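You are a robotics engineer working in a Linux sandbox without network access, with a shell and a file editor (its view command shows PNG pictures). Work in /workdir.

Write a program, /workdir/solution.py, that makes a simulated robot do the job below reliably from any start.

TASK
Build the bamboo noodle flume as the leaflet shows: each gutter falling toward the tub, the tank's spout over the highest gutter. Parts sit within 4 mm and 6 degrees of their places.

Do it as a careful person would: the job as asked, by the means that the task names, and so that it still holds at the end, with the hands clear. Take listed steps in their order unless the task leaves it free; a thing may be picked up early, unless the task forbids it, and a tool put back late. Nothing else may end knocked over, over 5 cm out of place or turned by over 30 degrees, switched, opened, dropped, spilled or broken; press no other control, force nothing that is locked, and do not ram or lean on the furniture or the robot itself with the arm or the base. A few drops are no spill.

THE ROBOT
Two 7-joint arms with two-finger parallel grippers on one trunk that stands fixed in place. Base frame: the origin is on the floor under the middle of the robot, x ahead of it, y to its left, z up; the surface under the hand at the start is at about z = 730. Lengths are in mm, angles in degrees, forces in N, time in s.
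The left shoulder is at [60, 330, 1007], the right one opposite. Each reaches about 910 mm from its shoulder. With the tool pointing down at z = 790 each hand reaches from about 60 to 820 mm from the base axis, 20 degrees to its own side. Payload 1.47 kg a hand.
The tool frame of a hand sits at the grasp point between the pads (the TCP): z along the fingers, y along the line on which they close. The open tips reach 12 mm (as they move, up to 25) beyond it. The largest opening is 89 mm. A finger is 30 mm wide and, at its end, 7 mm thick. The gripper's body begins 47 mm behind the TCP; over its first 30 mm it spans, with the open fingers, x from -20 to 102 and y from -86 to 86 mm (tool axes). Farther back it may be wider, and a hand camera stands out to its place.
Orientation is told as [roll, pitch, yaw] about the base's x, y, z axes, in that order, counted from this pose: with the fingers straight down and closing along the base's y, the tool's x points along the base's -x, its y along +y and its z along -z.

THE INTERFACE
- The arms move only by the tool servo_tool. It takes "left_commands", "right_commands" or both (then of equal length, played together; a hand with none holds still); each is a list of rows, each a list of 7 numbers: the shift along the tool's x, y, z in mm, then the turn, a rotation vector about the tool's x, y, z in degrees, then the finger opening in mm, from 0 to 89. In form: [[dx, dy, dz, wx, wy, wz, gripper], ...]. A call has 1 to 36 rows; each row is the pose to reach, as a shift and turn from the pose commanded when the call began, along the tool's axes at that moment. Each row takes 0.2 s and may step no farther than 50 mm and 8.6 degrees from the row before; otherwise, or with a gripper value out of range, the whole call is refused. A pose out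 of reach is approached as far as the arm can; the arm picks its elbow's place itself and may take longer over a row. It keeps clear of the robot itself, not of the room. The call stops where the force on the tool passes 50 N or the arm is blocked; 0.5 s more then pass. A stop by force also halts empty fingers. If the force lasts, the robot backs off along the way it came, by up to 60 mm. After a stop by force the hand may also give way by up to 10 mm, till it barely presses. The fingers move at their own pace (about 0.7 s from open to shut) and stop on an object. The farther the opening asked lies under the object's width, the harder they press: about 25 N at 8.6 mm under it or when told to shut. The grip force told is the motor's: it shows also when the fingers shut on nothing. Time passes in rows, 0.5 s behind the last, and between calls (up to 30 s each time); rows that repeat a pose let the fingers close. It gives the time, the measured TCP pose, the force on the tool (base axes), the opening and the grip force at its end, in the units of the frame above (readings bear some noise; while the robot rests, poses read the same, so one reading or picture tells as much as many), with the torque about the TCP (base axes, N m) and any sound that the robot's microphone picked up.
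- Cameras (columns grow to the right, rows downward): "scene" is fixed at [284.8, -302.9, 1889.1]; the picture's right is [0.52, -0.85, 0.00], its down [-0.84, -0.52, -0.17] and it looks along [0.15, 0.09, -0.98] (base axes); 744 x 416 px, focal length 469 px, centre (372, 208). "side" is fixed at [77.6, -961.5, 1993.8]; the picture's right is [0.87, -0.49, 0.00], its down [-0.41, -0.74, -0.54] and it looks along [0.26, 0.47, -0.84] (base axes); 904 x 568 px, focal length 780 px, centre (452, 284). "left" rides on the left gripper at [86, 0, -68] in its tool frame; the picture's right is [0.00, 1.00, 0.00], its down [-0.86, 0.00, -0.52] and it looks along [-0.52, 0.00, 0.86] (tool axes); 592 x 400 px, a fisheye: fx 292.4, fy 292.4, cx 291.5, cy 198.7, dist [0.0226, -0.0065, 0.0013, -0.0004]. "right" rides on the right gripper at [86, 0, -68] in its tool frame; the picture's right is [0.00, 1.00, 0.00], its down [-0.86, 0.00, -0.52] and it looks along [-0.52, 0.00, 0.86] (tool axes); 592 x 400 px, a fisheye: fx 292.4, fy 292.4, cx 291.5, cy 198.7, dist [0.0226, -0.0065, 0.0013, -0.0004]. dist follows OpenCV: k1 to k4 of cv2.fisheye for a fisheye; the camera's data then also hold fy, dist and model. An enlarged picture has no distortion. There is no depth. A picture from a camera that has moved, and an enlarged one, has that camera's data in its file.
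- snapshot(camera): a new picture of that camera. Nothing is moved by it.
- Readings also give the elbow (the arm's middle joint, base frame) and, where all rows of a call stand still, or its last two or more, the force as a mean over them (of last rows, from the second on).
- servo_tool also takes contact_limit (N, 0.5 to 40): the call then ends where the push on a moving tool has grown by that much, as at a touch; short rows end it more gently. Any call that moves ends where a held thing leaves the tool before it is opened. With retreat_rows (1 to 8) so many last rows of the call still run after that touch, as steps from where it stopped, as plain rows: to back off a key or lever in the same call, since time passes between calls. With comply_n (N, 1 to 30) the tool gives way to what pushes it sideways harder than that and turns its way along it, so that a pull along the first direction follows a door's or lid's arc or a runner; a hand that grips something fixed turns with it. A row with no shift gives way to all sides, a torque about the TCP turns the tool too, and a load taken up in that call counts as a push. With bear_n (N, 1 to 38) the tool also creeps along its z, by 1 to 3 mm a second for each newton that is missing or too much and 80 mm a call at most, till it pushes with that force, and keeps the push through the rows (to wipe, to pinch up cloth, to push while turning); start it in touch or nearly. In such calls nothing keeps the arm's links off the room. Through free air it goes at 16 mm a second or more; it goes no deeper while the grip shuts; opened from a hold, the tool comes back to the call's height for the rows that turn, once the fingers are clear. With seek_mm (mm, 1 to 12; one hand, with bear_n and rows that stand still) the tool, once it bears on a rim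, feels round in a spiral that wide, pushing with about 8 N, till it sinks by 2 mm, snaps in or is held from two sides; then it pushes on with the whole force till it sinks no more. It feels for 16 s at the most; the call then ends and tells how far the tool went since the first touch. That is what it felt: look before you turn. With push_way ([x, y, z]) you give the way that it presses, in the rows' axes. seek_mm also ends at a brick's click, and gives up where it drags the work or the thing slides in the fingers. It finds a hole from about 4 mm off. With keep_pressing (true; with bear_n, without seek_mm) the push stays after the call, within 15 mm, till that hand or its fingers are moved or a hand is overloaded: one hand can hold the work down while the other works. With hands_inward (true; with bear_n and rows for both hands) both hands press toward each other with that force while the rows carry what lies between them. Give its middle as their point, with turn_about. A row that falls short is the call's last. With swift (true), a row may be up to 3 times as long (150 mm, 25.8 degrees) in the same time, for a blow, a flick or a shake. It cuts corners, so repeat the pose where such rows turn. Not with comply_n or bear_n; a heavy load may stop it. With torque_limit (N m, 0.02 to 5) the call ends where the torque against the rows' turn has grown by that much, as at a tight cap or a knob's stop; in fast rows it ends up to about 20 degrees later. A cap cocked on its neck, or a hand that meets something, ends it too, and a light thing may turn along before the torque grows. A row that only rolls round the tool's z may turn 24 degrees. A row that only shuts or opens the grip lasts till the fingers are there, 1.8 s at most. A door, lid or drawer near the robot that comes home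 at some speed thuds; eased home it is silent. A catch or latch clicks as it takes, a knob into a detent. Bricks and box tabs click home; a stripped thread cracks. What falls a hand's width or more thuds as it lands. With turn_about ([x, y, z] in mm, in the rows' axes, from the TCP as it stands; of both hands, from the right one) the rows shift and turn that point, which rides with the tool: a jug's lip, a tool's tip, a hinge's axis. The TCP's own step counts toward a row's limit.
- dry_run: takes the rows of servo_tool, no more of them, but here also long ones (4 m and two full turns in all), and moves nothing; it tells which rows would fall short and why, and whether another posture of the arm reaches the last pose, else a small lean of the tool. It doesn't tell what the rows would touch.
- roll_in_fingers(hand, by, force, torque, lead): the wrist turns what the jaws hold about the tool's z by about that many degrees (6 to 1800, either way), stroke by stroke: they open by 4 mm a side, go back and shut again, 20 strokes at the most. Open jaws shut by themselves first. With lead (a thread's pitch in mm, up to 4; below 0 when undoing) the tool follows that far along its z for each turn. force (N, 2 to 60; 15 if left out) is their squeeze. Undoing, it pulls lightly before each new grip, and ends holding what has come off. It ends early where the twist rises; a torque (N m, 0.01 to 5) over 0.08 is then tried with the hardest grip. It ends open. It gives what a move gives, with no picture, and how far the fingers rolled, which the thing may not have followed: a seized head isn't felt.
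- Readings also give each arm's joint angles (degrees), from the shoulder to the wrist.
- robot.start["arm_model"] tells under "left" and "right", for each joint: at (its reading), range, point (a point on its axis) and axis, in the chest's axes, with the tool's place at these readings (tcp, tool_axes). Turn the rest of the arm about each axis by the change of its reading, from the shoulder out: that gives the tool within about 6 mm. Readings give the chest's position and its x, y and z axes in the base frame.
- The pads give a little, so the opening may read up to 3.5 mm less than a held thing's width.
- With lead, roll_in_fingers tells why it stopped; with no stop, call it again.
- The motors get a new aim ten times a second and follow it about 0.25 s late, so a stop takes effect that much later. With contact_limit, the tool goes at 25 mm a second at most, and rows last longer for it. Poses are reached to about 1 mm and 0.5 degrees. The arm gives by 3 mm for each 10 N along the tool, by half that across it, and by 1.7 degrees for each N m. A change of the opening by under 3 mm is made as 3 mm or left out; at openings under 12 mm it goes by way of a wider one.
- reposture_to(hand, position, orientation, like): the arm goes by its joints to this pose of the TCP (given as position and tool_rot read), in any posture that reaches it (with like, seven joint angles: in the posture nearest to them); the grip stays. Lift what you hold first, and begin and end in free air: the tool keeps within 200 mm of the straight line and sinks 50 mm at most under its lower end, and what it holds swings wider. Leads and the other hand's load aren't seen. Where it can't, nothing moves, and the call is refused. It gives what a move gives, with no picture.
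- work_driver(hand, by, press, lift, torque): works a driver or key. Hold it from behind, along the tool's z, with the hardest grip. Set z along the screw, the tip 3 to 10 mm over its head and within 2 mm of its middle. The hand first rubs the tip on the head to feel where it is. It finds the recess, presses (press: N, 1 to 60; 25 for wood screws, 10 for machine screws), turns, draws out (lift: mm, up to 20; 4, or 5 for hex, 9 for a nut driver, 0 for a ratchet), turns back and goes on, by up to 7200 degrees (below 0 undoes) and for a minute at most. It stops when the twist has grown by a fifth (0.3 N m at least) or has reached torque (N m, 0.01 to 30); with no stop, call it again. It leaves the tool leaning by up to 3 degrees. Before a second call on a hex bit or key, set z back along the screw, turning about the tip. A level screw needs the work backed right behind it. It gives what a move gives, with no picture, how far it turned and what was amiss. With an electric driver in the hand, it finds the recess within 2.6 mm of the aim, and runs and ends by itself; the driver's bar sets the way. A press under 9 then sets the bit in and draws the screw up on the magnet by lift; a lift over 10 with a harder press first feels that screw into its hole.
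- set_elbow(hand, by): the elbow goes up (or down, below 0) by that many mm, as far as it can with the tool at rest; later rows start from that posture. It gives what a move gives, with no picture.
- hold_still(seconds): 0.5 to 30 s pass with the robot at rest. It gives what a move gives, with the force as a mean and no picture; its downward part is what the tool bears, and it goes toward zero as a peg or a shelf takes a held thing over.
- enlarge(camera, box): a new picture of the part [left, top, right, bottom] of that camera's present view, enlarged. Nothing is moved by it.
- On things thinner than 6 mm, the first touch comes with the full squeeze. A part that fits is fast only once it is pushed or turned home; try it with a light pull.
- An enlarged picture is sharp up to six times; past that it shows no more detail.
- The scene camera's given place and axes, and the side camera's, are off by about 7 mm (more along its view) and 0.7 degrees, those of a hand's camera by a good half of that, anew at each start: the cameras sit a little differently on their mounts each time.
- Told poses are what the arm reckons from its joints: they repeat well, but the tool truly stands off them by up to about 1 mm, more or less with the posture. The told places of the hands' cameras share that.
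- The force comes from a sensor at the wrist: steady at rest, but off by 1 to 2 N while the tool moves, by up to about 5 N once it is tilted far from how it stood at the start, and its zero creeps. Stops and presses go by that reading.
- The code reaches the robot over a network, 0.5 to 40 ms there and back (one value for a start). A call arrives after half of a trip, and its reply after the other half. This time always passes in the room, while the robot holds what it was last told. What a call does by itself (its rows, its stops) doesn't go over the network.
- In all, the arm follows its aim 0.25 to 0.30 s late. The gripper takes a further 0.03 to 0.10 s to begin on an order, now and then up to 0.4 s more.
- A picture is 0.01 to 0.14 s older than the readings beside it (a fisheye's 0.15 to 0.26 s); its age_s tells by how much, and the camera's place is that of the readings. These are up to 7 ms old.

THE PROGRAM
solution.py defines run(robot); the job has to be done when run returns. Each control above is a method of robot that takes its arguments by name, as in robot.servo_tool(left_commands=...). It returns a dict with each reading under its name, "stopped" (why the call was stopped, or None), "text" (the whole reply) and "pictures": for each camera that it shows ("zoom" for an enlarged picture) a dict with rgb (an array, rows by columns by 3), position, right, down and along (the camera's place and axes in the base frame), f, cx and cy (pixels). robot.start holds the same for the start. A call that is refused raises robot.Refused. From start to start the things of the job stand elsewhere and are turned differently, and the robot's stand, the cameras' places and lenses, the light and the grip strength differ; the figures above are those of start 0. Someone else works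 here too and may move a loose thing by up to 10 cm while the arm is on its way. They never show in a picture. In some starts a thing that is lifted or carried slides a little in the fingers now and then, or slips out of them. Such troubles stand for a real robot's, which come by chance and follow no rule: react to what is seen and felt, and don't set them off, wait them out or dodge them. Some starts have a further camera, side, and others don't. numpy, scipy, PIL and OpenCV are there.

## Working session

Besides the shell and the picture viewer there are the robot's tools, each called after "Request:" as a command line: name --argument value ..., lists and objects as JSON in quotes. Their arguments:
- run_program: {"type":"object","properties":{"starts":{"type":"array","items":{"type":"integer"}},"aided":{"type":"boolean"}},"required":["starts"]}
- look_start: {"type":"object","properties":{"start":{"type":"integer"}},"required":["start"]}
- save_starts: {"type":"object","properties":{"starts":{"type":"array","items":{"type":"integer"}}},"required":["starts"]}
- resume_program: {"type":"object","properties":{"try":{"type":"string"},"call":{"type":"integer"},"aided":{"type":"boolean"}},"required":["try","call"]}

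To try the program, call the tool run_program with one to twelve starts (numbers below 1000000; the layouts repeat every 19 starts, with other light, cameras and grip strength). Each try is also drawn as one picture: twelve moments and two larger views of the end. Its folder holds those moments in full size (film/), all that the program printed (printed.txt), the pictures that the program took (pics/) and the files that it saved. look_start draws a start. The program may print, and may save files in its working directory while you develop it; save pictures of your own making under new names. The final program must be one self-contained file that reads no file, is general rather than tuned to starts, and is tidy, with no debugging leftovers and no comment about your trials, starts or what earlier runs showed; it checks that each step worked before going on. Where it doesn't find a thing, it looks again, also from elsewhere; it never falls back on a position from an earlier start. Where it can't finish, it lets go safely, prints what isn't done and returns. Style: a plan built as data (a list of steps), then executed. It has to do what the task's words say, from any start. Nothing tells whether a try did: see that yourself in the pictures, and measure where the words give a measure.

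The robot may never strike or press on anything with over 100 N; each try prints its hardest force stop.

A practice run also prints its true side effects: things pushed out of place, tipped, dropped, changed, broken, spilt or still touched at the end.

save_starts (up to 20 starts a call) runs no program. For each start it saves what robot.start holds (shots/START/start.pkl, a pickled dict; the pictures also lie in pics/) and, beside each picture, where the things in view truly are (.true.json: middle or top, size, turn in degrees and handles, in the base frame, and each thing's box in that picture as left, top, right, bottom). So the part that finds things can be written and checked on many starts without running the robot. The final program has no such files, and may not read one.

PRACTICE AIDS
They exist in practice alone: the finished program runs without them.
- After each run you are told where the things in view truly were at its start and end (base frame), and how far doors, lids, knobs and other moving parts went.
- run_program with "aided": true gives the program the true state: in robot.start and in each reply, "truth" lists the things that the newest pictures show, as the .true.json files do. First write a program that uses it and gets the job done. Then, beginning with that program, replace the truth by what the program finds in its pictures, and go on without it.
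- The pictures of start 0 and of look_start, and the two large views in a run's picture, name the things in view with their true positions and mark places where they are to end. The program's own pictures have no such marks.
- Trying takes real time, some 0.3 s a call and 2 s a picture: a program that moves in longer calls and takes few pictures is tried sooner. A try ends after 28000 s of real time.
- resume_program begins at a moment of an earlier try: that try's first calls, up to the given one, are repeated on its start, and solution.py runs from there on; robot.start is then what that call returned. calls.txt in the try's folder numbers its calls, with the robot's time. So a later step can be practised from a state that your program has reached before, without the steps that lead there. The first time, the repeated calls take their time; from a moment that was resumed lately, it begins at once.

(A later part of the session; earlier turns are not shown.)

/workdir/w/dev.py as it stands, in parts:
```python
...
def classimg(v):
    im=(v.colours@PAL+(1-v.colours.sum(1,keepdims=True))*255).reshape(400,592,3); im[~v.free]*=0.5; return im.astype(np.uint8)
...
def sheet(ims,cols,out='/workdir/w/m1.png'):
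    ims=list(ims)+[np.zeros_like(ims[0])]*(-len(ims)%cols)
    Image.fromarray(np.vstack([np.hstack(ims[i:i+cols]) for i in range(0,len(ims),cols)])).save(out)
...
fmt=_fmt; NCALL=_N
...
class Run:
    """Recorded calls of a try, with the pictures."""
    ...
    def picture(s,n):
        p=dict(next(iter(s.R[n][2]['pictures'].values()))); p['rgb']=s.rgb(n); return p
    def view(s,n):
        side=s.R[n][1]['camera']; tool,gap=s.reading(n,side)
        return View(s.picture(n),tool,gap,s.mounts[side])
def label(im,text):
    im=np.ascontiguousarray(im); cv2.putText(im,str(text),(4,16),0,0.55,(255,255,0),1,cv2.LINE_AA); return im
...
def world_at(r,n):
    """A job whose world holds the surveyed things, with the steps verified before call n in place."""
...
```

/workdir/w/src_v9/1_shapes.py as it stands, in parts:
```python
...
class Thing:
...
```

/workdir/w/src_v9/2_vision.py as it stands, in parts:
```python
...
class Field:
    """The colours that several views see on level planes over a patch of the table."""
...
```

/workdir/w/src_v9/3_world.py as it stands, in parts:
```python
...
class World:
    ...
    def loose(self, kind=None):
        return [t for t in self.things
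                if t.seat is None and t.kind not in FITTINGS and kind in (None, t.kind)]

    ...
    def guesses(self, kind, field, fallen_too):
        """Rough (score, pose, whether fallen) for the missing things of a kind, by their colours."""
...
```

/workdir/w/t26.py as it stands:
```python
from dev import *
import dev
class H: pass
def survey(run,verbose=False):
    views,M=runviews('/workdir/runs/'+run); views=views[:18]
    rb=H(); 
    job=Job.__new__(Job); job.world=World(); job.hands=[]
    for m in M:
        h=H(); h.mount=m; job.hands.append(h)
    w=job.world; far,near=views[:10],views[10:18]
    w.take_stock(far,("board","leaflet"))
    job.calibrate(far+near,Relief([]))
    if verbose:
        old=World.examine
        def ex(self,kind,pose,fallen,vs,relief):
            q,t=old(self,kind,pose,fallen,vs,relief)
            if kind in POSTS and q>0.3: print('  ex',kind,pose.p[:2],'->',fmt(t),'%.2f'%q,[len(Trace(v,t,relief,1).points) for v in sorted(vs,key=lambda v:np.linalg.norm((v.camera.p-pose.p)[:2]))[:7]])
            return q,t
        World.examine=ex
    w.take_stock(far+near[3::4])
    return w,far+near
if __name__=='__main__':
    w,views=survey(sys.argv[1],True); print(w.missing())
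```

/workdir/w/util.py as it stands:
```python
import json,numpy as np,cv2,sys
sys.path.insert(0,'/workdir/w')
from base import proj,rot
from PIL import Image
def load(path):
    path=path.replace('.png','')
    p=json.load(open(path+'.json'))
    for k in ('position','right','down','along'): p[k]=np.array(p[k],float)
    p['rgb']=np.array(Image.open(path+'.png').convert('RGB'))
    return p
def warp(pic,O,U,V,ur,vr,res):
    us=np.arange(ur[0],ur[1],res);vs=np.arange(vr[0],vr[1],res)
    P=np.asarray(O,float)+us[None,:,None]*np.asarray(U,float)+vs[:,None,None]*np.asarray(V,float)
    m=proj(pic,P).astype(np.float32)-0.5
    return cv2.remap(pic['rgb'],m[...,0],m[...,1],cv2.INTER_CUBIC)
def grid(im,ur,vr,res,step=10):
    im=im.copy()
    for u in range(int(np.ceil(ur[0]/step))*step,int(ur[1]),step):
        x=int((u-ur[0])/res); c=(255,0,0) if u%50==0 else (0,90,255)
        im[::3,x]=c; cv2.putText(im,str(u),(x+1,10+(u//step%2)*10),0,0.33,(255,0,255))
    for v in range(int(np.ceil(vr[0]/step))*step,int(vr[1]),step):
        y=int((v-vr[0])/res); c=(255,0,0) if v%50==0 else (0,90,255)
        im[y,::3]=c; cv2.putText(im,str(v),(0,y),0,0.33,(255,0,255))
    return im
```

Request:
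run_program --starts '[81,84,86,89,93,96]' --aided true

```text
start 81: the program ran to its end; ended at 1970 s after 1218 calls; force stops 0; side effects: none; picture: runs/032_start81/film.png
truly, at the start (base frame, mm): flume board middle [537.0, -250.0, 740.0], turned -90.0 degrees; tank post middle [408.0, -62.0, 817.0], turned -89.0 degrees; long post middle [410.0, -342.0, 801.0], turned -89.0 degrees; long post middle [409.0, -174.0, 801.0], turned -89.0 degrees; medium post middle [536.0, -750.0, 778.0], turned 100.0 degrees; medium post middle [409.0, -230.0, 785.0], turned -89.0 degrees; short post middle [501.0, 109.0, 762.0], turned -154.0 degrees; short post middle [654.0, -336.0, 762.0], turned 61.0 degrees; bamboo gutter middle [298.0, -22.0, 752.0], turned -87.0 degrees; bamboo gutter middle [344.0, -225.0, 752.0], turned -91.0 degrees; bamboo gutter middle [313.0, -475.0, 752.0], turned -88.0 degrees; bamboo tank middle [597.0, 197.0, 770.0], turned -12.0 degrees; tank lid middle [441.0, 203.0, 743.0], turned 61.0 degrees; noodle tub middle [721.0, -657.0, 749.0], turned 158.0 degrees; straining basket middle [422.0, -707.0, 752.0], turned 146.0 degrees; dipping cup middle [375.0, 63.0, 758.0], turned 70.0 degrees
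truly, at the end (base frame, mm): flume board middle [537.0, -250.0, 740.0], turned -90.0 degrees; tank post middle [559.0, 26.0, 817.0], turned -56.0 degrees; long post middle [561.0, -129.0, 801.0], turned -69.0 degrees; long post middle [560.0, -48.0, 801.0], turned -90.0 degrees; medium post middle [559.0, -269.0, 785.0], turned -131.0 degrees; medium post middle [559.0, -188.0, 785.0], turned 101.0 degrees; short post middle [561.0, -410.0, 769.0], turned 66.0 degrees; short post middle [560.0, -329.0, 769.0], turned 130.0 degrees; bamboo gutter middle [561.0, -369.0, 812.0], turned -90.0 degrees; bamboo gutter middle [561.0, -88.0, 876.0], turned -90.0 degrees; bamboo gutter middle [560.0, -228.0, 844.0], turned -90.0 degrees; bamboo tank middle [560.0, 10.0, 926.0], turned -90.0 degrees; tank lid middle [560.0, 26.0, 972.0], turned 51.0 degrees; noodle tub middle [560.0, -491.0, 762.0], turned 137.0 degrees; straining basket middle [562.0, -490.0, 772.0], turned 177.0 degrees; dipping cup middle [442.0, -90.0, 774.0], turned 49.0 degrees
tub: the tub was dropped on purpose
post 7: the tank post was dropped on purpose
post 4: the medium post slipped out of the fingers
post 4: the medium post was dropped on purpose
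post 3: the medium post slipped out of the fingers
tank: the tank was dropped on purpose
first cup: the cup was dropped on purpose
second cup: no cup was seen where a hand could take it
second cup: no cup was seen where a hand could take it
second cup: no cup was seen where a hand could take it
second cup: no cup was seen where a hand could take it
Not done: second cup

start 84: the program ran to its end; ended at 1385 s after 960 calls; force stops 0; side effects: none; picture: runs/032_start84/film.png
truly, at the start (base frame, mm): flume board middle [587.0, -150.0, 740.0], turned -90.0 degrees; tank post middle [444.0, 32.0, 817.0], turned -89.0 degrees; long post middle [451.0, -248.0, 801.0], turned -89.0 degrees; long post middle [447.0, -80.0, 801.0], turned -89.0 degrees; medium post middle [452.0, -304.0, 785.0], turned -89.0 degrees; medium post middle [448.0, -136.0, 785.0], turned -89.0 degrees; short post middle [728.0, 66.0, 762.0], turned 128.0 degrees; short post middle [449.0, -192.0, 769.0], turned -89.0 degrees; bamboo gutter middle [353.0, 51.0, 752.0], turned -94.0 degrees; bamboo gutter middle [359.0, -163.0, 752.0], turned -96.0 degrees; bamboo gutter middle [347.0, -343.0, 752.0], turned -93.0 degrees; bamboo tank middle [703.0, 284.0, 770.0], turned 85.0 degrees; tank lid middle [382.0, 221.0, 743.0], turned 61.0 degrees; noodle tub middle [815.0, -527.0, 749.0], turned -65.0 degrees; straining basket middle [399.0, -584.0, 752.0], turned -112.0 degrees; dipping cup middle [513.0, 211.0, 758.0], turned 107.0 degrees
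truly, at the end (base frame, mm): flume board middle [587.0, -150.0, 740.0], turned -90.0 degrees; tank post middle [610.0, 125.0, 817.0], turned -69.0 degrees; long post middle [610.0, -29.0, 801.0], turned -70.0 degrees; long post middle [611.0, 51.0, 801.0], turned -79.0 degrees; medium post middle [610.0, -169.0, 785.0], turned -68.0 degrees; medium post middle [610.0, -89.0, 785.0], turned -51.0 degrees; short post middle [610.0, -309.0, 769.0], turned 157.0 degrees; short post middle [610.0, -228.0, 769.0], turned 130.0 degrees; bamboo gutter middle [610.0, -268.0, 812.0], turned -90.0 degrees; bamboo gutter middle [610.0, -128.0, 844.0], turned -90.0 degrees; bamboo gutter middle [611.0, 12.0, 876.0], turned -90.0 degrees; bamboo tank middle [610.0, 111.0, 926.0], turned -90.0 degrees; tank lid middle [611.0, 125.0, 972.0], turned 61.0 degrees; noodle tub middle [610.0, -389.0, 762.0], turned -7.0 degrees; straining basket middle [610.0, -390.0, 772.0], turned -84.0 degrees; dipping cup middle [543.0, -200.0, 771.0], turned -162.0 degrees
tub: the tub was dropped on purpose
post 5: the long post was dropped on purpose
post 4: the medium post was dropped on purpose
post 2: the short post was dropped on purpose
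tank: the tank was dropped on purpose
The flume is built.

start 86: the program ran to its end; ended at 1486 s after 1029 calls; force stops 0; side effects: none; picture: runs/032_start86/film.png
truly, at the start (base frame, mm): flume board middle [529.0, -311.0, 740.0], turned -89.0 degrees; tank post middle [394.0, -116.0, 817.0], turned -91.0 degrees; long post middle [390.0, -396.0, 801.0], turned -91.0 degrees; long post middle [392.0, -228.0, 801.0], turned -91.0 degrees; medium post middle [727.0, -496.0, 778.0], turned -150.0 degrees; medium post middle [391.0, -284.0, 785.0], turned -91.0 degrees; short post middle [398.0, 144.0, 762.0], turned -115.0 degrees; short post middle [668.0, -485.0, 762.0], turned 174.0 degrees; bamboo gutter middle [347.0, -32.0, 752.0], turned -13.0 degrees; bamboo gutter middle [320.0, -355.0, 752.0], turned -88.0 degrees; bamboo gutter middle [306.0, -620.0, 752.0], turned -99.0 degrees; bamboo tank middle [504.0, 72.0, 770.0], turned -147.0 degrees; tank lid middle [537.0, 194.0, 743.0], turned -41.0 degrees; noodle tub middle [564.0, -771.0, 749.0], turned -134.0 degrees; straining basket middle [406.0, -687.0, 752.0], turned -89.0 degrees; dipping cup middle [354.0, 54.0, 758.0], turned -99.0 degrees
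truly, at the end (base frame, mm): flume board middle [529.0, -311.0, 740.0], turned -89.0 degrees; tank post middle [549.0, -35.0, 817.0], turned -100.0 degrees; long post middle [550.0, -111.0, 801.0], turned -19.0 degrees; long post middle [551.0, -190.0, 801.0], turned 92.0 degrees; medium post middle [551.0, -250.0, 785.0], turned -99.0 degrees; medium post middle [553.0, -330.0, 785.0], turned -29.0 degrees; short post middle [553.0, -390.0, 769.0], turned -95.0 degrees; short post middle [555.0, -470.0, 769.0], turned -175.0 degrees; bamboo gutter middle [552.0, -289.0, 844.0], turned -89.0 degrees; bamboo gutter middle [550.0, -149.0, 876.0], turned -89.0 degrees; bamboo gutter middle [554.0, -430.0, 812.0], turned -89.0 degrees; bamboo tank middle [548.0, -51.0, 926.0], turned -90.0 degrees; tank lid middle [549.0, -35.0, 972.0], turned -61.0 degrees; noodle tub middle [555.0, -551.0, 762.0], turned -114.0 degrees; straining basket middle [556.0, -551.0, 772.0], turned -68.0 degrees; dipping cup middle [485.0, -221.0, 771.0], turned 122.0 degrees
post 7: the tank post was dropped on purpose
post 5: the long post was dropped on purpose
post 4: the medium post was dropped on purpose
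second cup: the cup was dropped on purpose
second cup: no cup was seen where a hand could take it
second cup: no cup was seen where a hand could take it
second cup: no cup was seen where a hand could take it
second cup: no cup was seen where a hand could take it
Not done: second cup

start 89: the program ran to its end; ended at 1890 s after 1217 calls; force stops 0; side effects: none; picture: runs/032_start89/film.png
truly, at the start (base frame, mm): flume board middle [690.0, -234.0, 740.0], turned -90.0 degrees; tank post middle [559.0, -98.0, 817.0], turned -89.0 degrees; long post middle [563.0, -378.0, 801.0], turned -89.0 degrees; long post middle [561.0, -210.0, 801.0], turned -89.0 degrees; medium post middle [564.0, -434.0, 785.0], turned -89.0 degrees; medium post middle [823.0, -223.0, 778.0], turned -83.0 degrees; short post middle [688.0, 133.0, 762.0], turned -7.0 degrees; short post middle [562.0, -322.0, 769.0], turned -89.0 degrees; bamboo gutter middle [448.0, -44.0, 752.0], turned -94.0 degrees; bamboo gutter middle [464.0, -227.0, 752.0], turned -103.0 degrees; bamboo gutter middle [439.0, -440.0, 752.0], turned -90.0 degrees; bamboo tank middle [485.0, 171.0, 770.0], turned 166.0 degrees; tank lid middle [603.0, 169.0, 743.0], turned 172.0 degrees; noodle tub middle [768.0, -670.0, 749.0], turned -176.0 degrees; straining basket middle [568.0, -628.0, 752.0], turned 67.0 degrees; dipping cup middle [538.0, -1.0, 758.0], turned -45.0 degrees
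truly, at the end (base frame, mm): flume board middle [691.0, -234.0, 740.0], turned -90.0 degrees; tank post middle [713.0, 42.0, 817.0], turned -76.0 degrees; long post middle [713.0, -114.0, 801.0], turned -9.0 degrees; long post middle [713.0, -33.0, 801.0], turned -9.0 degrees; medium post middle [713.0, -173.0, 785.0], turned -9.0 degrees; medium post middle [713.0, -254.0, 785.0], turned -113.0 degrees; short post middle [714.0, -393.0, 769.0], turned 74.0 degrees; short post middle [714.0, -313.0, 769.0], turned 64.0 degrees; bamboo gutter middle [714.0, -353.0, 812.0], turned -90.0 degrees; bamboo gutter middle [713.0, -213.0, 844.0], turned -90.0 degrees; bamboo gutter middle [714.0, -73.0, 876.0], turned -90.0 degrees; bamboo tank middle [713.0, 27.0, 926.0], turned -90.0 degrees; tank lid middle [712.0, 42.0, 972.0], turned -127.0 degrees; noodle tub middle [715.0, -474.0, 762.0], turned 156.0 degrees; straining basket middle [715.0, -474.0, 772.0], turned 97.0 degrees; dipping cup middle [465.0, 167.0, 25.0], turned 60.0 degrees
post 7: the tank post was dropped on purpose
post 2: the short post was dropped on purpose
middle gutter: the gutter was dropped on purpose
first cup: the cup was dropped on purpose
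first cup: the cup was dropped on purpose
first cup: the cup wasn't where it had been
second cup: no cup was seen where a hand could take it
second cup: no cup was seen where a hand could take it
second cup: no cup was seen where a hand could take it
second cup: no cup was seen where a hand could take it
Not done: second cup

start 93: the program ran to its end; ended at 1354 s after 1054 calls; force stops 0; side effects: none; picture: runs/032_start93/film.png
truly, at the start (base frame, mm): flume board middle [530.0, -241.0, 740.0], turned -89.0 degrees; tank post middle [400.0, -82.0, 817.0], turned -90.0 degrees; long post middle [400.0, -362.0, 801.0], turned -90.0 degrees; long post middle [400.0, -194.0, 801.0], turned -90.0 degrees; medium post middle [647.0, -543.0, 778.0], turned -114.0 degrees; medium post middle [400.0, -250.0, 785.0], turned -90.0 degrees; short post middle [652.0, -173.0, 762.0], turned 91.0 degrees; short post middle [400.0, -306.0, 769.0], turned -90.0 degrees; bamboo gutter middle [333.0, 3.0, 752.0], turned 94.0 degrees; bamboo gutter middle [333.0, -203.0, 752.0], turned 88.0 degrees; bamboo gutter middle [308.0, -398.0, 752.0], turned -99.0 degrees; bamboo tank middle [683.0, 178.0, 770.0], turned -91.0 degrees; tank lid middle [531.0, 145.0, 743.0], turned -178.0 degrees; noodle tub middle [676.0, -638.0, 749.0], turned 93.0 degrees; straining basket middle [477.0, -648.0, 752.0], turned -177.0 degrees; dipping cup middle [340.0, 139.0, 758.0], turned 102.0 degrees
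truly, at the end (base frame, mm): flume board middle [530.0, -241.0, 740.0], turned -89.0 degrees; tank post middle [549.0, 35.0, 817.0], turned -70.0 degrees; long post middle [551.0, -119.0, 801.0], turned -59.0 degrees; long post middle [550.0, -41.0, 801.0], turned 130.0 degrees; medium post middle [552.0, -180.0, 785.0], turned -25.0 degrees; medium post middle [553.0, -260.0, 785.0], turned -17.0 degrees; short post middle [553.0, -320.0, 769.0], turned 161.0 degrees; short post middle [555.0, -400.0, 769.0], turned -161.0 degrees; bamboo gutter middle [555.0, -359.0, 812.0], turned -89.0 degrees; bamboo gutter middle [551.0, -79.0, 876.0], turned -90.0 degrees; bamboo gutter middle [553.0, -219.0, 844.0], turned -89.0 degrees; bamboo tank middle [550.0, 20.0, 926.0], turned -89.0 degrees; tank lid middle [550.0, 35.0, 972.0], turned 175.0 degrees; noodle tub middle [555.0, -480.0, 762.0], turned 114.0 degrees; straining basket middle [557.0, -481.0, 772.0], turned -156.0 degrees; dipping cup middle [485.0, -151.0, 771.0], turned 41.0 degrees
post 6: the long post was dropped on purpose
post 3: the medium post was dropped on purpose
post 3: the medium post slipped out of the fingers
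post 1: the short post was dropped on purpose
lowest gutter: the gutter was dropped on purpose
lid: the lid slipped out of the fingers
The flume is built.

start 96: the program ran to its end; ended at 1369 s after 982 calls; force stops 0; side effects: none; picture: runs/032_start96/film.png
truly, at the start (base frame, mm): flume board middle [637.0, -200.0, 740.0], turned -90.0 degrees; tank post middle [503.0, -52.0, 817.0], turned -89.0 degrees; long post middle [510.0, -332.0, 801.0], turned -89.0 degrees; long post middle [506.0, -164.0, 801.0], turned -89.0 degrees; medium post middle [754.0, -211.0, 778.0], turned -160.0 degrees; medium post middle [507.0, -220.0, 785.0], turned -89.0 degrees; short post middle [504.0, -108.0, 769.0], turned -89.0 degrees; short post middle [508.0, -276.0, 769.0], turned -89.0 degrees; bamboo gutter middle [424.0, -19.0, 752.0], turned -78.0 degrees; bamboo gutter middle [407.0, -207.0, 752.0], turned -70.0 degrees; bamboo gutter middle [400.0, -410.0, 752.0], turned -96.0 degrees; bamboo tank middle [721.0, 193.0, 770.0], turned -90.0 degrees; tank lid middle [592.0, 242.0, 743.0], turned -116.0 degrees; noodle tub middle [688.0, -651.0, 749.0], turned 92.0 degrees; straining basket middle [566.0, -622.0, 752.0], turned -88.0 degrees; dipping cup middle [452.0, 154.0, 758.0], turned 23.0 degrees
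truly, at the end (base frame, mm): flume board middle [637.0, -200.0, 740.0], turned -90.0 degrees; tank post middle [660.0, 75.0, 817.0], turned 43.0 degrees; long post middle [660.0, 0.0, 801.0], turned -31.0 degrees; long post middle [659.0, -80.0, 801.0], turned -139.0 degrees; medium post middle [660.0, -219.0, 785.0], turned -56.0 degrees; medium post middle [660.0, -139.0, 785.0], turned -89.0 degrees; short post middle [660.0, -279.0, 769.0], turned 32.0 degrees; short post middle [660.0, -360.0, 769.0], turned -179.0 degrees; bamboo gutter middle [660.0, -39.0, 876.0], turned -90.0 degrees; bamboo gutter middle [660.0, -318.0, 812.0], turned -90.0 degrees; bamboo gutter middle [660.0, -178.0, 844.0], turned -90.0 degrees; bamboo tank middle [661.0, 60.0, 926.0], turned -90.0 degrees; tank lid middle [661.0, 75.0, 972.0], turned -76.0 degrees; noodle tub middle [660.0, -440.0, 762.0], turned 111.0 degrees; straining basket middle [660.0, -441.0, 772.0], turned -77.0 degrees; dipping cup middle [593.0, -109.0, 771.0], turned -37.0 degrees
post 7: the tank post was dropped on purpose
post 6: the long post was dropped on purpose
post 4: the medium post was dropped on purpose
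post 3: the medium post slipped out of the fingers
middle gutter: the gutter was dropped on purpose
middle gutter: the gutter wasn't where it had been
The flume is built.
```

```bash
cd /workdir; for s in 81 86 89; do echo == $s; awk '/plan first cup/{f=1} f' runs/032_start$s/log.txt | grep -E "DROP|SLIP|scrutiny|afar|plan |TROUBLE|ASIDE|found|guess|absent|robot: .*(thud|sound|click)" | cut -c1-190 | head -50; done; cat w/endv.py
```

```text
== 81
 846 plan first cup left 2.57 True (380,40,794 h20 l20 r6) (477,-178,808 h-30 l20 r6) cup
 861 DROP cup <cup [470.1 -110.3 840.8] y-39.5 t0>
 861 SLIP <cup [470.1 -110.3 840.8] y-39.5 t0> (456,-130,905 h-20 l20 r5)
 920   guess 1.26 0.58 False <cup [405.5 -492.5 730.0] y0.0 t0> True
 920 TROUBLE first cup the cup was dropped on purpose
 941 plan first cup right 2.62 True (413,-469,791 h-20 l-0 r-6) (470,-155,805 h80 l-0 r-6) cup
 985   guess 1.23 0.79 False <cup [493.8 -158.5 743.0] y0.0 t0> True
 991   guess 1.23 0.78 False <cup [493.8 -158.5 743.0] y0.0 t0> True
1025   guess 1.13 0.73 False <cup [493.8 -158.5 743.0] y0.0 t0> True
1025   guess 1.20 0.73 False <cup [493.8 -158.5 743.0] y0.0 t0> True
1025 TROUBLE second cup no cup was seen where a hand could take it
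1034   guess 1.25 0.78 False <cup [494.3 -158.8 743.0] y0.0 t0> True
1040   guess 1.23 0.75 False <cup [494.3 -158.6 743.0] y0.0 t0> True
1076   guess 1.14 0.70 False <cup [494.3 -158.6 743.0] y0.0 t0> True
1076   guess 1.19 0.70 False <cup [494.3 -158.6 743.0] y0.0 t0> True
1076 TROUBLE second cup no cup was seen where a hand could take it
1085   guess 1.23 0.81 False <cup [494.1 -158.6 743.0] y0.0 t0> True
1091   guess 1.22 0.79 False <cup [494.0 -158.5 743.0] y0.0 t0> True
1127   guess 1.13 0.75 False <cup [494.0 -158.5 743.0] y0.0 t0> True
1127   guess 1.20 0.75 False <cup [494.0 -158.5 743.0] y0.0 t0> True
1127 TROUBLE second cup no cup was seen where a hand could take it
1140   guess 1.24 0.81 False <cup [493.8 -158.6 743.0] y0.0 t0> True
1146   guess 1.24 0.79 False <cup [493.8 -158.5 743.0] y0.0 t0> True
1180   guess 1.14 0.75 False <cup [493.7 -158.4 743.0] y0.0 t0> True
1180   guess 1.20 0.75 False <cup [493.7 -158.5 743.0] y0.0 t0> True
1180 TROUBLE second cup no cup was seen where a hand could take it
== 86
 820 plan first cup left 2.37 True (357,53,782 h-40 l-30 r0) (480,-221,796 h-179 l-30 r0) cup
 861 plan second cup right 2.40 True (390,-556,793 h10 l10 r6) (490,-384,807 h11 l10 r6) cup
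 877 DROP cup <cup [487.4 -360.6 782.7] y0.7 t0>
 877 SLIP <cup [487.4 -360.6 782.7] y0.7 t0> (490,-384,846 h11 l10 r5)
 889   guess 1.21 0.78 False <cup [484.8 -221.6 743.0] y0.0 t0> True
 889   guess 0.84 0.89 True <cup [453.1 -363.0 789.1] y-39.9 t134> True
 889   guess 0.82 0.89 True <cup [453.1 -363.0 789.1] y-39.8 t134> True
 889   guess 0.77 0.90 True <cup [453.1 -363.0 789.1] y-39.8 t134> True
 889 found <cup [453.1 -363.0 789.1] y-39.9 t134>
 896 scrutiny <cup [452.9 -363.1 789.0] y-39.8 t135> 0.91
 896 TROUBLE second cup the cup was dropped on purpose
 935   guess 1.24 0.76 False <cup [484.8 -221.8 743.0] y0.0 t0> True
 935   guess 0.83 0.94 True <cup [453.1 -363.2 788.6] y-39.8 t134> True
 935   guess 0.80 0.94 True <cup [453.1 -363.2 788.6] y-40.0 t134> True
 935   guess 0.80 0.94 True <cup [453.1 -363.2 788.7] y-32.3 t134> True
 935   guess 0.78 0.94 True <cup [453.1 -363.2 788.6] y-47.4 t134> True
 935 found <cup [453.1 -363.2 788.6] y-39.8 t134>
 942 scrutiny <cup [453.0 -363.2 788.7] y-39.8 t134> 0.91
 942 TROUBLE second cup no cup was seen where a hand could take it
 953   guess 1.22 0.78 False <cup [484.7 -221.9 743.0] y0.0 t0> True
 953   guess 0.84 0.93 True <cup [453.0 -363.2 789.0] y-39.8 t134> True
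 953   guess 0.80 0.93 True <cup [453.0 -363.2 789.0] y-39.7 t134> True
 953   guess 0.78 0.93 True <cup [453.0 -363.2 789.0] y-44.9 t134> True
 953   guess 0.78 0.93 True <cup [453.0 -363.2 789.0] y-47.3 t134> True
 953 found <cup [453.0 -363.2 789.0] y-39.8 t134>
 960 scrutiny <cup [453.0 -363.2 789.1] y-39.8 t135> 0.91
 960 TROUBLE second cup no cup was seen where a hand could take it
 970   guess 1.23 0.76 False <cup [484.8 -221.8 743.0] y0.0 t0> True
 970   guess 0.86 0.94 True <cup [453.0 -363.2 788.1] y-39.9 t134> True
 970   guess 0.84 0.94 True <cup [453.0 -363.2 788.1] y-32.4 t134> True
 970   guess 0.82 0.94 True <cup [453.0 -363.2 788.1] y-39.8 t134> True
 970   guess 0.82 0.94 True <cup [453.0 -363.2 788.1] y-47.6 t134> True
 970 found <cup [453.0 -363.2 788.1] y-39.9 t134>
 977 scrutiny <cup [452.8 -363.1 789.2] y-39.7 t134> 0.92
 977 TROUBLE second cup no cup was seen where a hand could take it
 987   guess 1.25 0.79 False <cup [484.8 -221.9 743.0] y0.0 t0> True
 987   guess 0.85 0.95 True <cup [453.0 -363.3 788.7] y-39.8 t134> True
 987   guess 0.83 0.95 True <cup [453.0 -363.3 788.8] y-32.3 t134> True
 987   guess 0.83 0.95 True <cup [453.0 -363.3 788.7] y-40.2 t134> True
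 987   guess 0.81 0.95 True <cup [453.0 -363.3 788.8] y-47.5 t134> True
 987 found <cup [453.0 -363.3 788.7] y-39.8 t134>
 994 scrutiny <cup [452.9 -363.3 789.1] y-39.7 t134> 0.91
 994 TROUBLE second cup no cup was seen where a hand could take it
== 89
 748 plan first cup left 2.31 True (534,-27,794 h-0 l20 r6) (629,-161,808 h-40 l20 r6) cup
 764 DROP cup <cup [594.0 -73.7 800.1] y-15.1 t1>
 764 SLIP <cup [594.0 -73.7 800.1] y-15.1 t1> (582,-94,864 h-15 l20 r5)
 767   robot: heard: thud
 817   guess 1.18 0.52 False <cup [558.0 -518.6 730.0] y0.0 t0> True
 817   guess 1.18 0.52 False <cup [558.0 -518.6 730.0] y0.0 t0> True
 817 TROUBLE first cup the cup was dropped on purpose
 839 plan first cup right 2.69 True (566,-495,791 h-20 l-0 r-6) (622,-143,805 h90 l-0 r-6) cup
 856   robot: heard: thud
 856 DROP cup <cup [645.8 -141.7 888.4] y99.9 t0>
 856 SLIP <cup [645.8 -141.7 888.4] y99.9 t0> (622,-136,950 h80 l-1 r-6)
 867   guess 0.68 0.87 True <cup [616.4 -179.6 758.2] y-133.0 t57> True
 867   guess 0.67 0.88 True <cup [616.4 -179.7 757.9] y-133.2 t57> True
 867 found <cup [616.4 -179.6 758.2] y-133.0 t57>
 874 scrutiny <cup [615.1 -180.2 757.6] y-135.6 t53> 0.89
 874 TROUBLE first cup the cup was dropped on purpose
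 899 plan first cup left 3.28 True (575,-180,791 h0 l23 r-0) (643,-143,796 h-180 l-30 r0) cup
 907 absent <cup [615.1 -180.2 757.6] y-135.6 t53> 0.40
 919   guess 0.51 0.80 True <cup [615.7 -182.7 757.3] y-123.8 t53> True
 919 found <cup [615.7 -182.7 757.3] y-123.8 t53>
 932 scrutiny <cup [615.0 -180.1 757.2] y-123.8 t53> 0.87
 932 TROUBLE first cup the cup wasn't where it had been
 932 plan first cup left 3.28 True (575,-180,791 h0 l23 r0) (643,-143,796 h-180 l-30 r0) cup
 982   guess 1.26 0.80 False <cup [647.9 -146.4 743.0] y0.0 t0> True
 988   guess 1.25 0.82 False <cup [648.0 -146.6 743.0] y0.0 t0> True
1022   guess 1.16 0.73 False <cup [648.0 -146.6 743.0] y0.0 t0> True
1022 TROUBLE second cup no cup was seen where a hand could take it
1031   guess 1.24 0.83 False <cup [647.0 -143.7 743.0] y0.0 t0> True
1037   guess 1.25 0.85 False <cup [647.0 -143.8 743.0] y0.0 t0> True
1071   guess 1.17 0.80 False <cup [647.0 -143.8 743.0] y0.0 t0> True
1071 TROUBLE second cup no cup was seen where a hand could take it
1084   guess 1.23 0.86 False <cup [647.2 -143.8 743.0] y0.0 t0> True
1090   guess 1.24 0.87 False <cup [647.2 -143.9 743.0] y0.0 t0> True
1125   guess 1.14 0.81 False <cup [647.2 -143.9 743.0] y0.0 t0> True
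1125 TROUBLE second cup no cup was seen where a hand could take it
1134   guess 1.24 0.81 False <cup [647.0 -143.9 743.0] y0.0 t0> True
1140   guess 1.25 0.84 False <cup [647.0 -143.9 743.0] y0.0 t0> True
1175   guess 1.15 0.80 False <cup [647.0 -143.8 743.0] y0.0 t0> True
1175 TROUBLE second cup no cup was seen where a hand could take it
import sys,glob,os,numpy as np,cv2
from PIL import Image
rows=[]
for d in sorted(glob.glob(f'/workdir/runs/{sys.argv[1]}*')):
    fs=sorted([f for f in glob.glob(d+'/pics/*.png') if not os.path.basename(f).startswith('000')],key=lambda f:int(os.path.basename(f).split('_')[0]))
    if len(fs)<40: continue
    def red(f):
        a=np.array(Image.open(f).convert('RGB')).astype(float)+10
        return ((a[...,0]/a[...,1]>2.0)&(a[...,1]/a[...,2]<1.3)).mean()
    whole=[f for f in fs[-20:] if 'zoom' not in f]; zoom=[f for f in fs[-20:] if 'zoom' in f]
    pick=[max(whole,key=red)]+sorted(sorted(zoom,key=red)[-2:])
    ims=[]
    for f,W in zip(pick,(444,200,200)):
        im=np.array(Image.open(f).convert('RGB')); k=min(W/im.shape[1],300/im.shape[0]); im=cv2.resize(im,None,fx=k,fy=k,interpolation=cv2.INTER_AREA)[:300,:W]
        ims.append(np.pad(im,((0,300-im.shape[0]),(0,W-im.shape[1]),(0,0))))
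    im=np.ascontiguousarray(np.hstack(ims)); cv2.putText(im,os.path.basename(d),(450,290),0,0.6,(255,255,0),1,cv2.LINE_AA); rows.append(im)
rows+=[np.zeros_like(rows[0])]*(len(rows)%2)
Image.fromarray(np.vstack([np.hstack(rows[i:i+2]) for i in range(0,len(rows),2)])).save('/workdir/w/m1.png')
```

```bash
cd /workdir; python3 w/endv.py 032
```

```text
(no output)
```

View /workdir/w/m1.png

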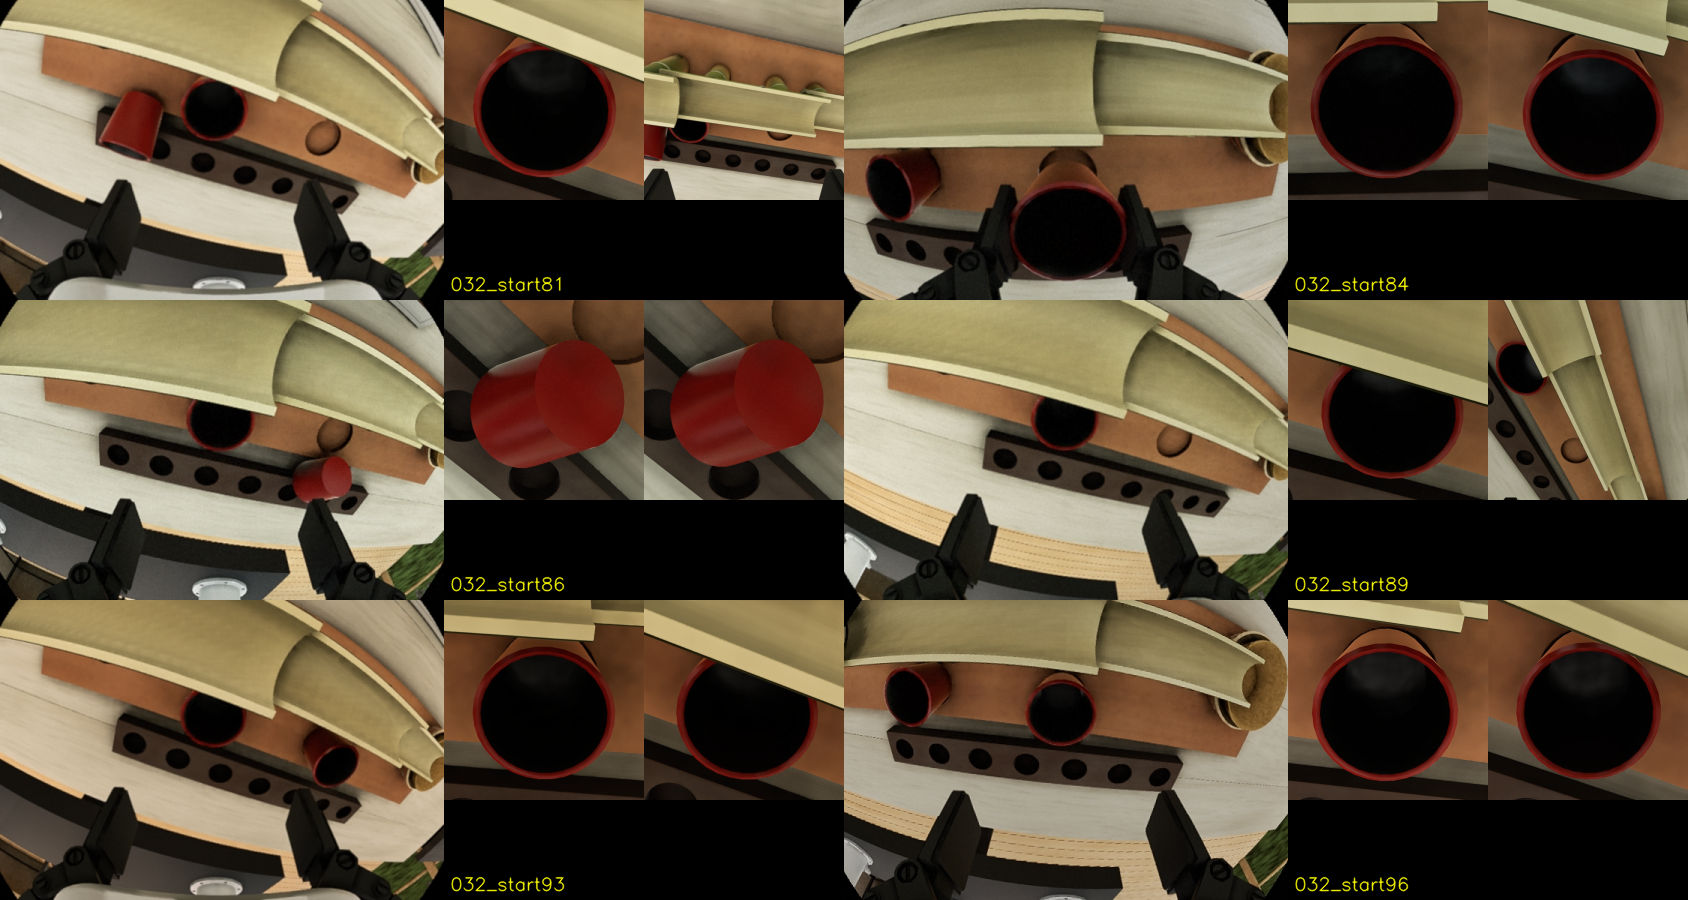

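```bash
cd /workdir; cat w/dev.py; cat w/fin.py; ls w
```

```text
import sys,glob,json,time,re
sys.path.insert(0,'/workdir/w')
import numpy as np, cv2
from PIL import Image
from util import load
np.set_printoptions(precision=2,suppress=True,linewidth=200)
for f in sorted(glob.glob('/workdir/src/[1-9]_*.py')): exec(compile(open(f).read(),f,'exec'))
CAMT=Pose([86,0,-68],np.array([[0,1,0],[-0.8563,0,-0.5165],[-0.5165,0,0.8563]]).T)
def mkview(f,mount,gap=89):
    p=load(f); cam=Pose(p['position'],np.transpose([p[k] for k in ('right','down','along')]))
    v=View(p,cam*CAMT.inverse(),gap,mount); v.file=f; return v
def runviews(run):
    fs=[f for f in sorted(glob.glob(f'{run}/pics/*.png')) if '/000' not in f and 'zoom' not in f]
    M=[np.zeros(6),np.zeros(6)]
    return [mkview(f,M[int('left' in f)]) for f in fs],M
PAL=np.array([[200,200,200],[220,120,40],[255,255,0],[0,200,0],[110,110,0],[20,20,20],[255,0,0],[255,0,255],[0,255,255],[0,0,255]])
def classimg(v):
    im=(v.colours@PAL+(1-v.colours.sum(1,keepdims=True))*255).reshape(400,592,3); im[~v.free]*=0.5; return im.astype(np.uint8)
def overlay(v,things,s=2,relief=None):
    im=cv2.resize(v.picture['rgb'],None,fx=s,fy=s,interpolation=cv2.INTER_CUBIC)
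    for t in things:
        tr=Trace(v,t,Relief([o for o in things if o is not t]) if relief is None else relief,3)
        P=tr.points if len(t.shape.edges) else t.pose.out(np.vstack([m[2] for m in t.shape.marks]))
        for u in (v.project(P)+.5)*s-.5:
            cv2.circle(im,(int(u[0]*16),int(u[1]*16)),10,(255,0,255),-1,cv2.LINE_AA,4)
    return im
def crop(v,things,t,s=4,size=400,relief=None):
    im=overlay(v,things,s,relief); u=((v.project(t.middle)+.5)*s).astype(int)
    im=np.pad(im,((size,size),(size,size),(0,0))); u=np.clip(u,0,[592*s,400*s])+size
    return im[u[1]-size//2:u[1]+size//2,u[0]-size//2:u[0]+size//2]
def sheet(ims,cols,out='/workdir/w/m1.png'):
    ims=list(ims)+[np.zeros_like(ims[0])]*(-len(ims)%cols)
    Image.fromarray(np.vstack([np.hstack(ims[i:i+cols]) for i in range(0,len(ims),cols)])).save(out)
_t=open('/workdir/w/devtail.py').read(); exec(_t[_t.index('def _fmt'):_t.index('def note')])
QUIET=[False]; _N=[0]
def note(*a):
    if not QUIET[0]: print(f"{_N[0]:4d}",*map(_fmt,a))
fmt=_fmt; NCALL=_N

import pickle,os
class Run:
    """Recorded calls of a try, with the pictures."""
    def __init__(s,name):
        s.dir=f'/workdir/runs/{name}'; s.R=[]; f=open(s.dir+'/rec.pkl','rb')
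        while True:
            try: s.R.append(pickle.load(f))
            except Exception: break
        fs=sorted([x for x in glob.glob(s.dir+'/pics/*.png') if not os.path.basename(x).startswith('000')],key=lambda x:int(os.path.basename(x).split('_')[0]))
        sn=[i for i,r in enumerate(s.R) if r[0] in('snapshot','enlarge')]
        if len(fs)!=len(sn): print('pics',len(fs),'snaps',len(sn))
        s.files=dict(zip(sn,fs)) if len(fs)<=len(sn) else dict(zip(sn,fs[-len(sn):]))
        s.log=open(s.dir+'/log.txt').read().split('\n')
        m=[l for l in s.log if ' mounts ' in l]
        s.mounts={'left':np.zeros(6),'right':np.zeros(6)}
        if m:
            a=re.findall(r'\[([^\]]*)\]',m[min(1,len(m)-1)]); s.mounts={'left':np.array(a[0].split(),float),'right':np.array(a[1].split(),float)}
    def reading(s,n,side):
        while f'{side}_position' not in s.R[n][2]: n-=1
        r=s.R[n][2]
        return Pose(r[f'{side}_position'],Rotation.from_euler('xyz',r[f'{side}_tool_rot'],degrees=True).as_matrix()@TOLD_ZERO),r[f'{side}_finger_gap']
    def rgb(s,n): return np.array(Image.open(s.files[n]).convert('RGB'))
    def picture(s,n):
        p=dict(next(iter(s.R[n][2]['pictures'].values()))); p['rgb']=s.rgb(n); return p
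    def view(s,n):
        side=s.R[n][1]['camera']; tool,gap=s.reading(n,side)
        return View(s.picture(n),tool,gap,s.mounts[side])
def label(im,text):
    im=np.ascontiguousarray(im); cv2.putText(im,str(text),(4,16),0,0.55,(255,255,0),1,cv2.LINE_AA); return im
def draw(v,things,s=1,relief=None,col=(255,0,255)):
    im=v.picture['rgb'].copy() if s==1 else cv2.resize(v.picture['rgb'],None,fx=s,fy=s,interpolation=cv2.INTER_CUBIC)
    for t in things:
        tr=Trace(v,t,relief or Relief([]),3)
        for u in (v.project(tr.points)+.5)*s-.5: cv2.circle(im,(int(u[0]*16),int(u[1]*16)),22,col,-1,cv2.LINE_AA,4)
    return im
def held_at(r,n):
    """Nominal held pose from the HELD note before call n."""
    l=[l for l in r.log if ' HELD ' in l and int(l.split()[0])<=n][-1]; a=re.findall(r'\[([^\]]*)\]',l)
    return Pose(np.array(a[0].split(),float),turn(np.array(a[1].split(),float)))

class _R: pass
def world_at(r,n):
    """A job whose world holds the surveyed things, with the steps verified before call n in place."""
    rb=_R(); rb.start=r.R[0][2]; job=Job(rb); w=job.world; first=min(int(l.split()[0]) for l in r.log if ' plan ' in l)
    for l in r.log:
        m=re.search(r'^ *(\d+) found <([a-z ]+) \[([^\]]*)\] y([-\d.]+)',l)
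        if m and int(m[1])<first-3:
            t=Thing(m[2],Pose(np.array(m[3].split(),float),spin(float(m[4])))); w.things.append(t)
            if t.kind not in FITTINGS: w.footholds.append(t.pose.p[:2])
    m=re.search(r'<board \[([^\]]*)\] y([-\d.]+)',[l for l in r.log if ' mounts ' in l][-1]); w.board.pose=Pose(np.array(m[1].split(),float),spin(float(m[2])))
    for s in STEPS:
        if any(f' verify {s.name} ' in l and int(l.split()[0])<n for l in r.log):
            pl=[l for l in r.log if f' plan {s.name} ' in l][0]; p=np.array(re.search(r'\(([-\d,]+) ',pl)[1].split(','),float)
            t=min(w.loose(s.kind),key=lambda t:np.linalg.norm(t.middle-p)); t.seat=Pose(s.seat); t.pose=w.board.pose*t.seat; job.done[s.name]=t
    for h in job.hands: h.mount[:]=r.mounts[h.side]
    return job
"""Offline access to a try of the final build (no logs): views from the pictures' own data."""
from dev import *
import t26,os
class Fin:
    def __init__(s,name,mounts=None):
        s.dir=f'/workdir/runs/{name}'
        s.fs=sorted([f for f in glob.glob(s.dir+'/pics/*.png') if not os.path.basename(f).startswith('000')],key=lambda f:int(os.path.basename(f).split('_')[0]))
        s.M={'left':np.zeros(6),'right':np.zeros(6)}
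    def side(s,i):
        p=load(s.fs[i])
        if 'zoom' not in s.fs[i]: return 'left' if 'left' in s.fs[i] else 'right'
        while 'zoom' in s.fs[i]: i-=1
        return s.side(i)
    def view(s,i,gap=89,side=None):
        p=load(s.fs[i]); cam=Pose(p['position'],np.transpose([p[k] for k in ('right','down','along')]))
        tool=s.tool(i)
        return View(p,tool,gap,s.M[side or s.side(i)])
    def tool(s,i):
        p=load(s.fs[i]); cam=Pose(p['position'],np.transpose([p[k] for k in ('right','down','along')]))
        if 'zoom' not in s.fs[i]: return cam*CAMT.inverse()
        return s.zoomtool(i,cam)
    def zoomtool(s,i,cam):
        return cam*CAMT.inverse()
    def survey(s):
        class H: pass
        views=[s.view(i) for i in range(18)]
        job=Job.__new__(Job); job.world=World(); job.hands=[]
        for k in('left','right'):
            h=H(); h.mount=s.M[k]; job.hands.append(h)
        w=job.world; far,near=views[:10],views[10:18]
        w.take_stock(far,("board","leaflet")); job.calibrate(far+near,Relief([])); w.take_stock(far+near[3::4]); job.calibrate(far+near,w.relief(w.board))
        return w
import pickle
def world_from(f,cache,done):
    """The surveyed world, with the steps in `done` (name: rough start xy of the part, or None) seated."""
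    if not os.path.exists(cache):
        QUIET[0]=True; w=f.survey(); QUIET[0]=False
        pickle.dump((f.M,[(t.kind,t.pose.p,t.pose.R) for t in w.things],w.footholds),open(cache,'wb'))
    M,T,F=pickle.load(open(cache,'rb'))
    for k in M: f.M[k][:]=M[k]
    w=World(); w.things=[Thing(k,Pose(p,R)) for k,p,R in T]; w.footholds=F
    for s in STEPS:
        if s.name in done:
            t=w.loose(s.kind)[0]; t.seat=Pose(s.seat); t.pose=w.board.pose*t.seat
    return w
def hands(f):
    class Rb: pass
    rb=Rb(); rb.start=pickle.load(open(sorted(glob.glob('/workdir/shots/*/start.pkl'))[0],'rb'))
    job=Job(rb)
    for h in job.hands: h.mount=f.M[h.side]
    return job
a.txt
b.txt
b2.py
b_gut.py
b_post.py
b_rest.py
base.py
build.py
bundle.py
cal0.py
cal1.py
col.py
dev.py
devtail.py
drop.py
e1.py
e2.py
e3.py
e4.py
ed.py
endv.py
exp1.py
fin.py
final_v1.py
final_v2.py
gtest.py
lg.sh
m1.png
m2.png
m3.png
meas.py
meas2.py
mk.py
mo.py
mont.py
names.py
o1.txt
o2.txt
odd.py
odd2.sh
prof.py
sh.py
skew.py
src_v1
src_v2
src_v3
src_v4
src_v5
src_v6_push
src_v7
src_v8
src_v9
t1.py
t10.py
t11.py
t12.py
t13.py
t14.py
t15.py
t16.py
t17.py
t18.py
t19.py
t2.py
t20.py
t21.py
t22.py
t23.py
t24.py
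t25.py
t26.py
t27.py
t3.py
t30.py
t31.py
t32.py
t33.py
t34.py
t35.py
t36.py
t37.py
t38.py
t39.py
t4.py
t40.py
t41.py
t5.py
t6.py
t7.py
t8.py
t9.py
util.py
v.py
```

```bash
cd /workdir; cat runs/0{13,14,15,16,17,20,21,22,23,24,25,26,27,28,32}_*/printed.txt | grep -E "slipped" | sed -E 's/.*: the (.*) slipped.*/\1/' | sort | uniq -c; ls -d runs/0{13,14,15,16,17,20,21,22,23,24,25,26,27,28,32}_* | wc -l; cd w; cat > t42.py <<'E'
from dev import *
r=Run('032_start81'); job=world_at(r,861); w=job.world
c=min(w.loose('cup'),key=lambda t:np.linalg.norm(t.middle-[380,60,750])); w.things.remove(c)
sn=[n for n in r.files if 861<n<925 and r.R[n][0]=='snapshot']; print(sn)
views=[r.view(n) for n in sn[:5]]
sheet([label(v.picture['rgb'].copy(),n) for v,n in zip(views,sn)][:3]+[classimg(v) for v in views[:3]],3)
centre=np.array([470.,-110])
f=Field(views[:3],centre-230,centre+230)
for g in w.guesses('cup',f,True): print(fmt(g[0]),fmt(Thing('cup',g[1])),g[2])
print([fmt(t) for t in w.things if t.kind=='cup'])
E
python3 t42.py
```

```text
      2 basket
      6 cup
      5 gutter
      2 lid
      9 long post
      8 medium post
      5 short post
      6 tank
      4 tank post
      1 tub
87
[867, 874, 877, 880, 883, 888, 892, 895, 898, 903, 906, 909, 913, 917, 920]
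0.75 <cup [412.0 -88.0 730.0] y0.0 t0> False
0.65 <cup [424.0 -324.0 730.0] y0.0 t0> False
0.60 <cup [416.0 -64.0 730.0] y0.0 t0> False
0.52 <cup [423.9 -76.9 761.2] y-20.3 t30> True
0.51 <cup [422.0 -65.5 745.9] y-32.8 t45> True
0.50 <cup [448.8 -81.7 790.4] y86.1 t165> True
0.50 <cup [456.2 -65.8 771.3] y15.1 t105> True
0.50 <cup [448.0 -92.0 730.0] y174.0 t0> True
0.50 <cup [442.0 -65.5 788.7] y68.8 t135> True
0.49 <cup [410.8 -102.8 769.5] y76.1 t60> True
0.48 <cup [410.8 -102.8 781.7] y157.9 t120> True
0.48 <cup [452.0 -92.0 785.0] y-93.0 t180> True
0.48 <cup [424.5 -92.0 758.0] y90.0 t90> True
0.48 <cup [428.9 -104.1 791.6] y-177.7 t150> True
0.46 <cup [482.2 -96.2 751.7] y-123.1 t75> True
0.46 <cup [467.0 -86.9 735.8] y-140.1 t15> True
0.45 <cup [473.7 -101.7 791.6] y-78.7 t150> True
0.45 <cup [421.0 -93.1 735.8] y39.9 t15> True
0.44 <cup [446.0 -65.5 745.9] y-32.8 t45> True
['<cup [405.8 -490.8 730.0] y0.0 t0>']
```

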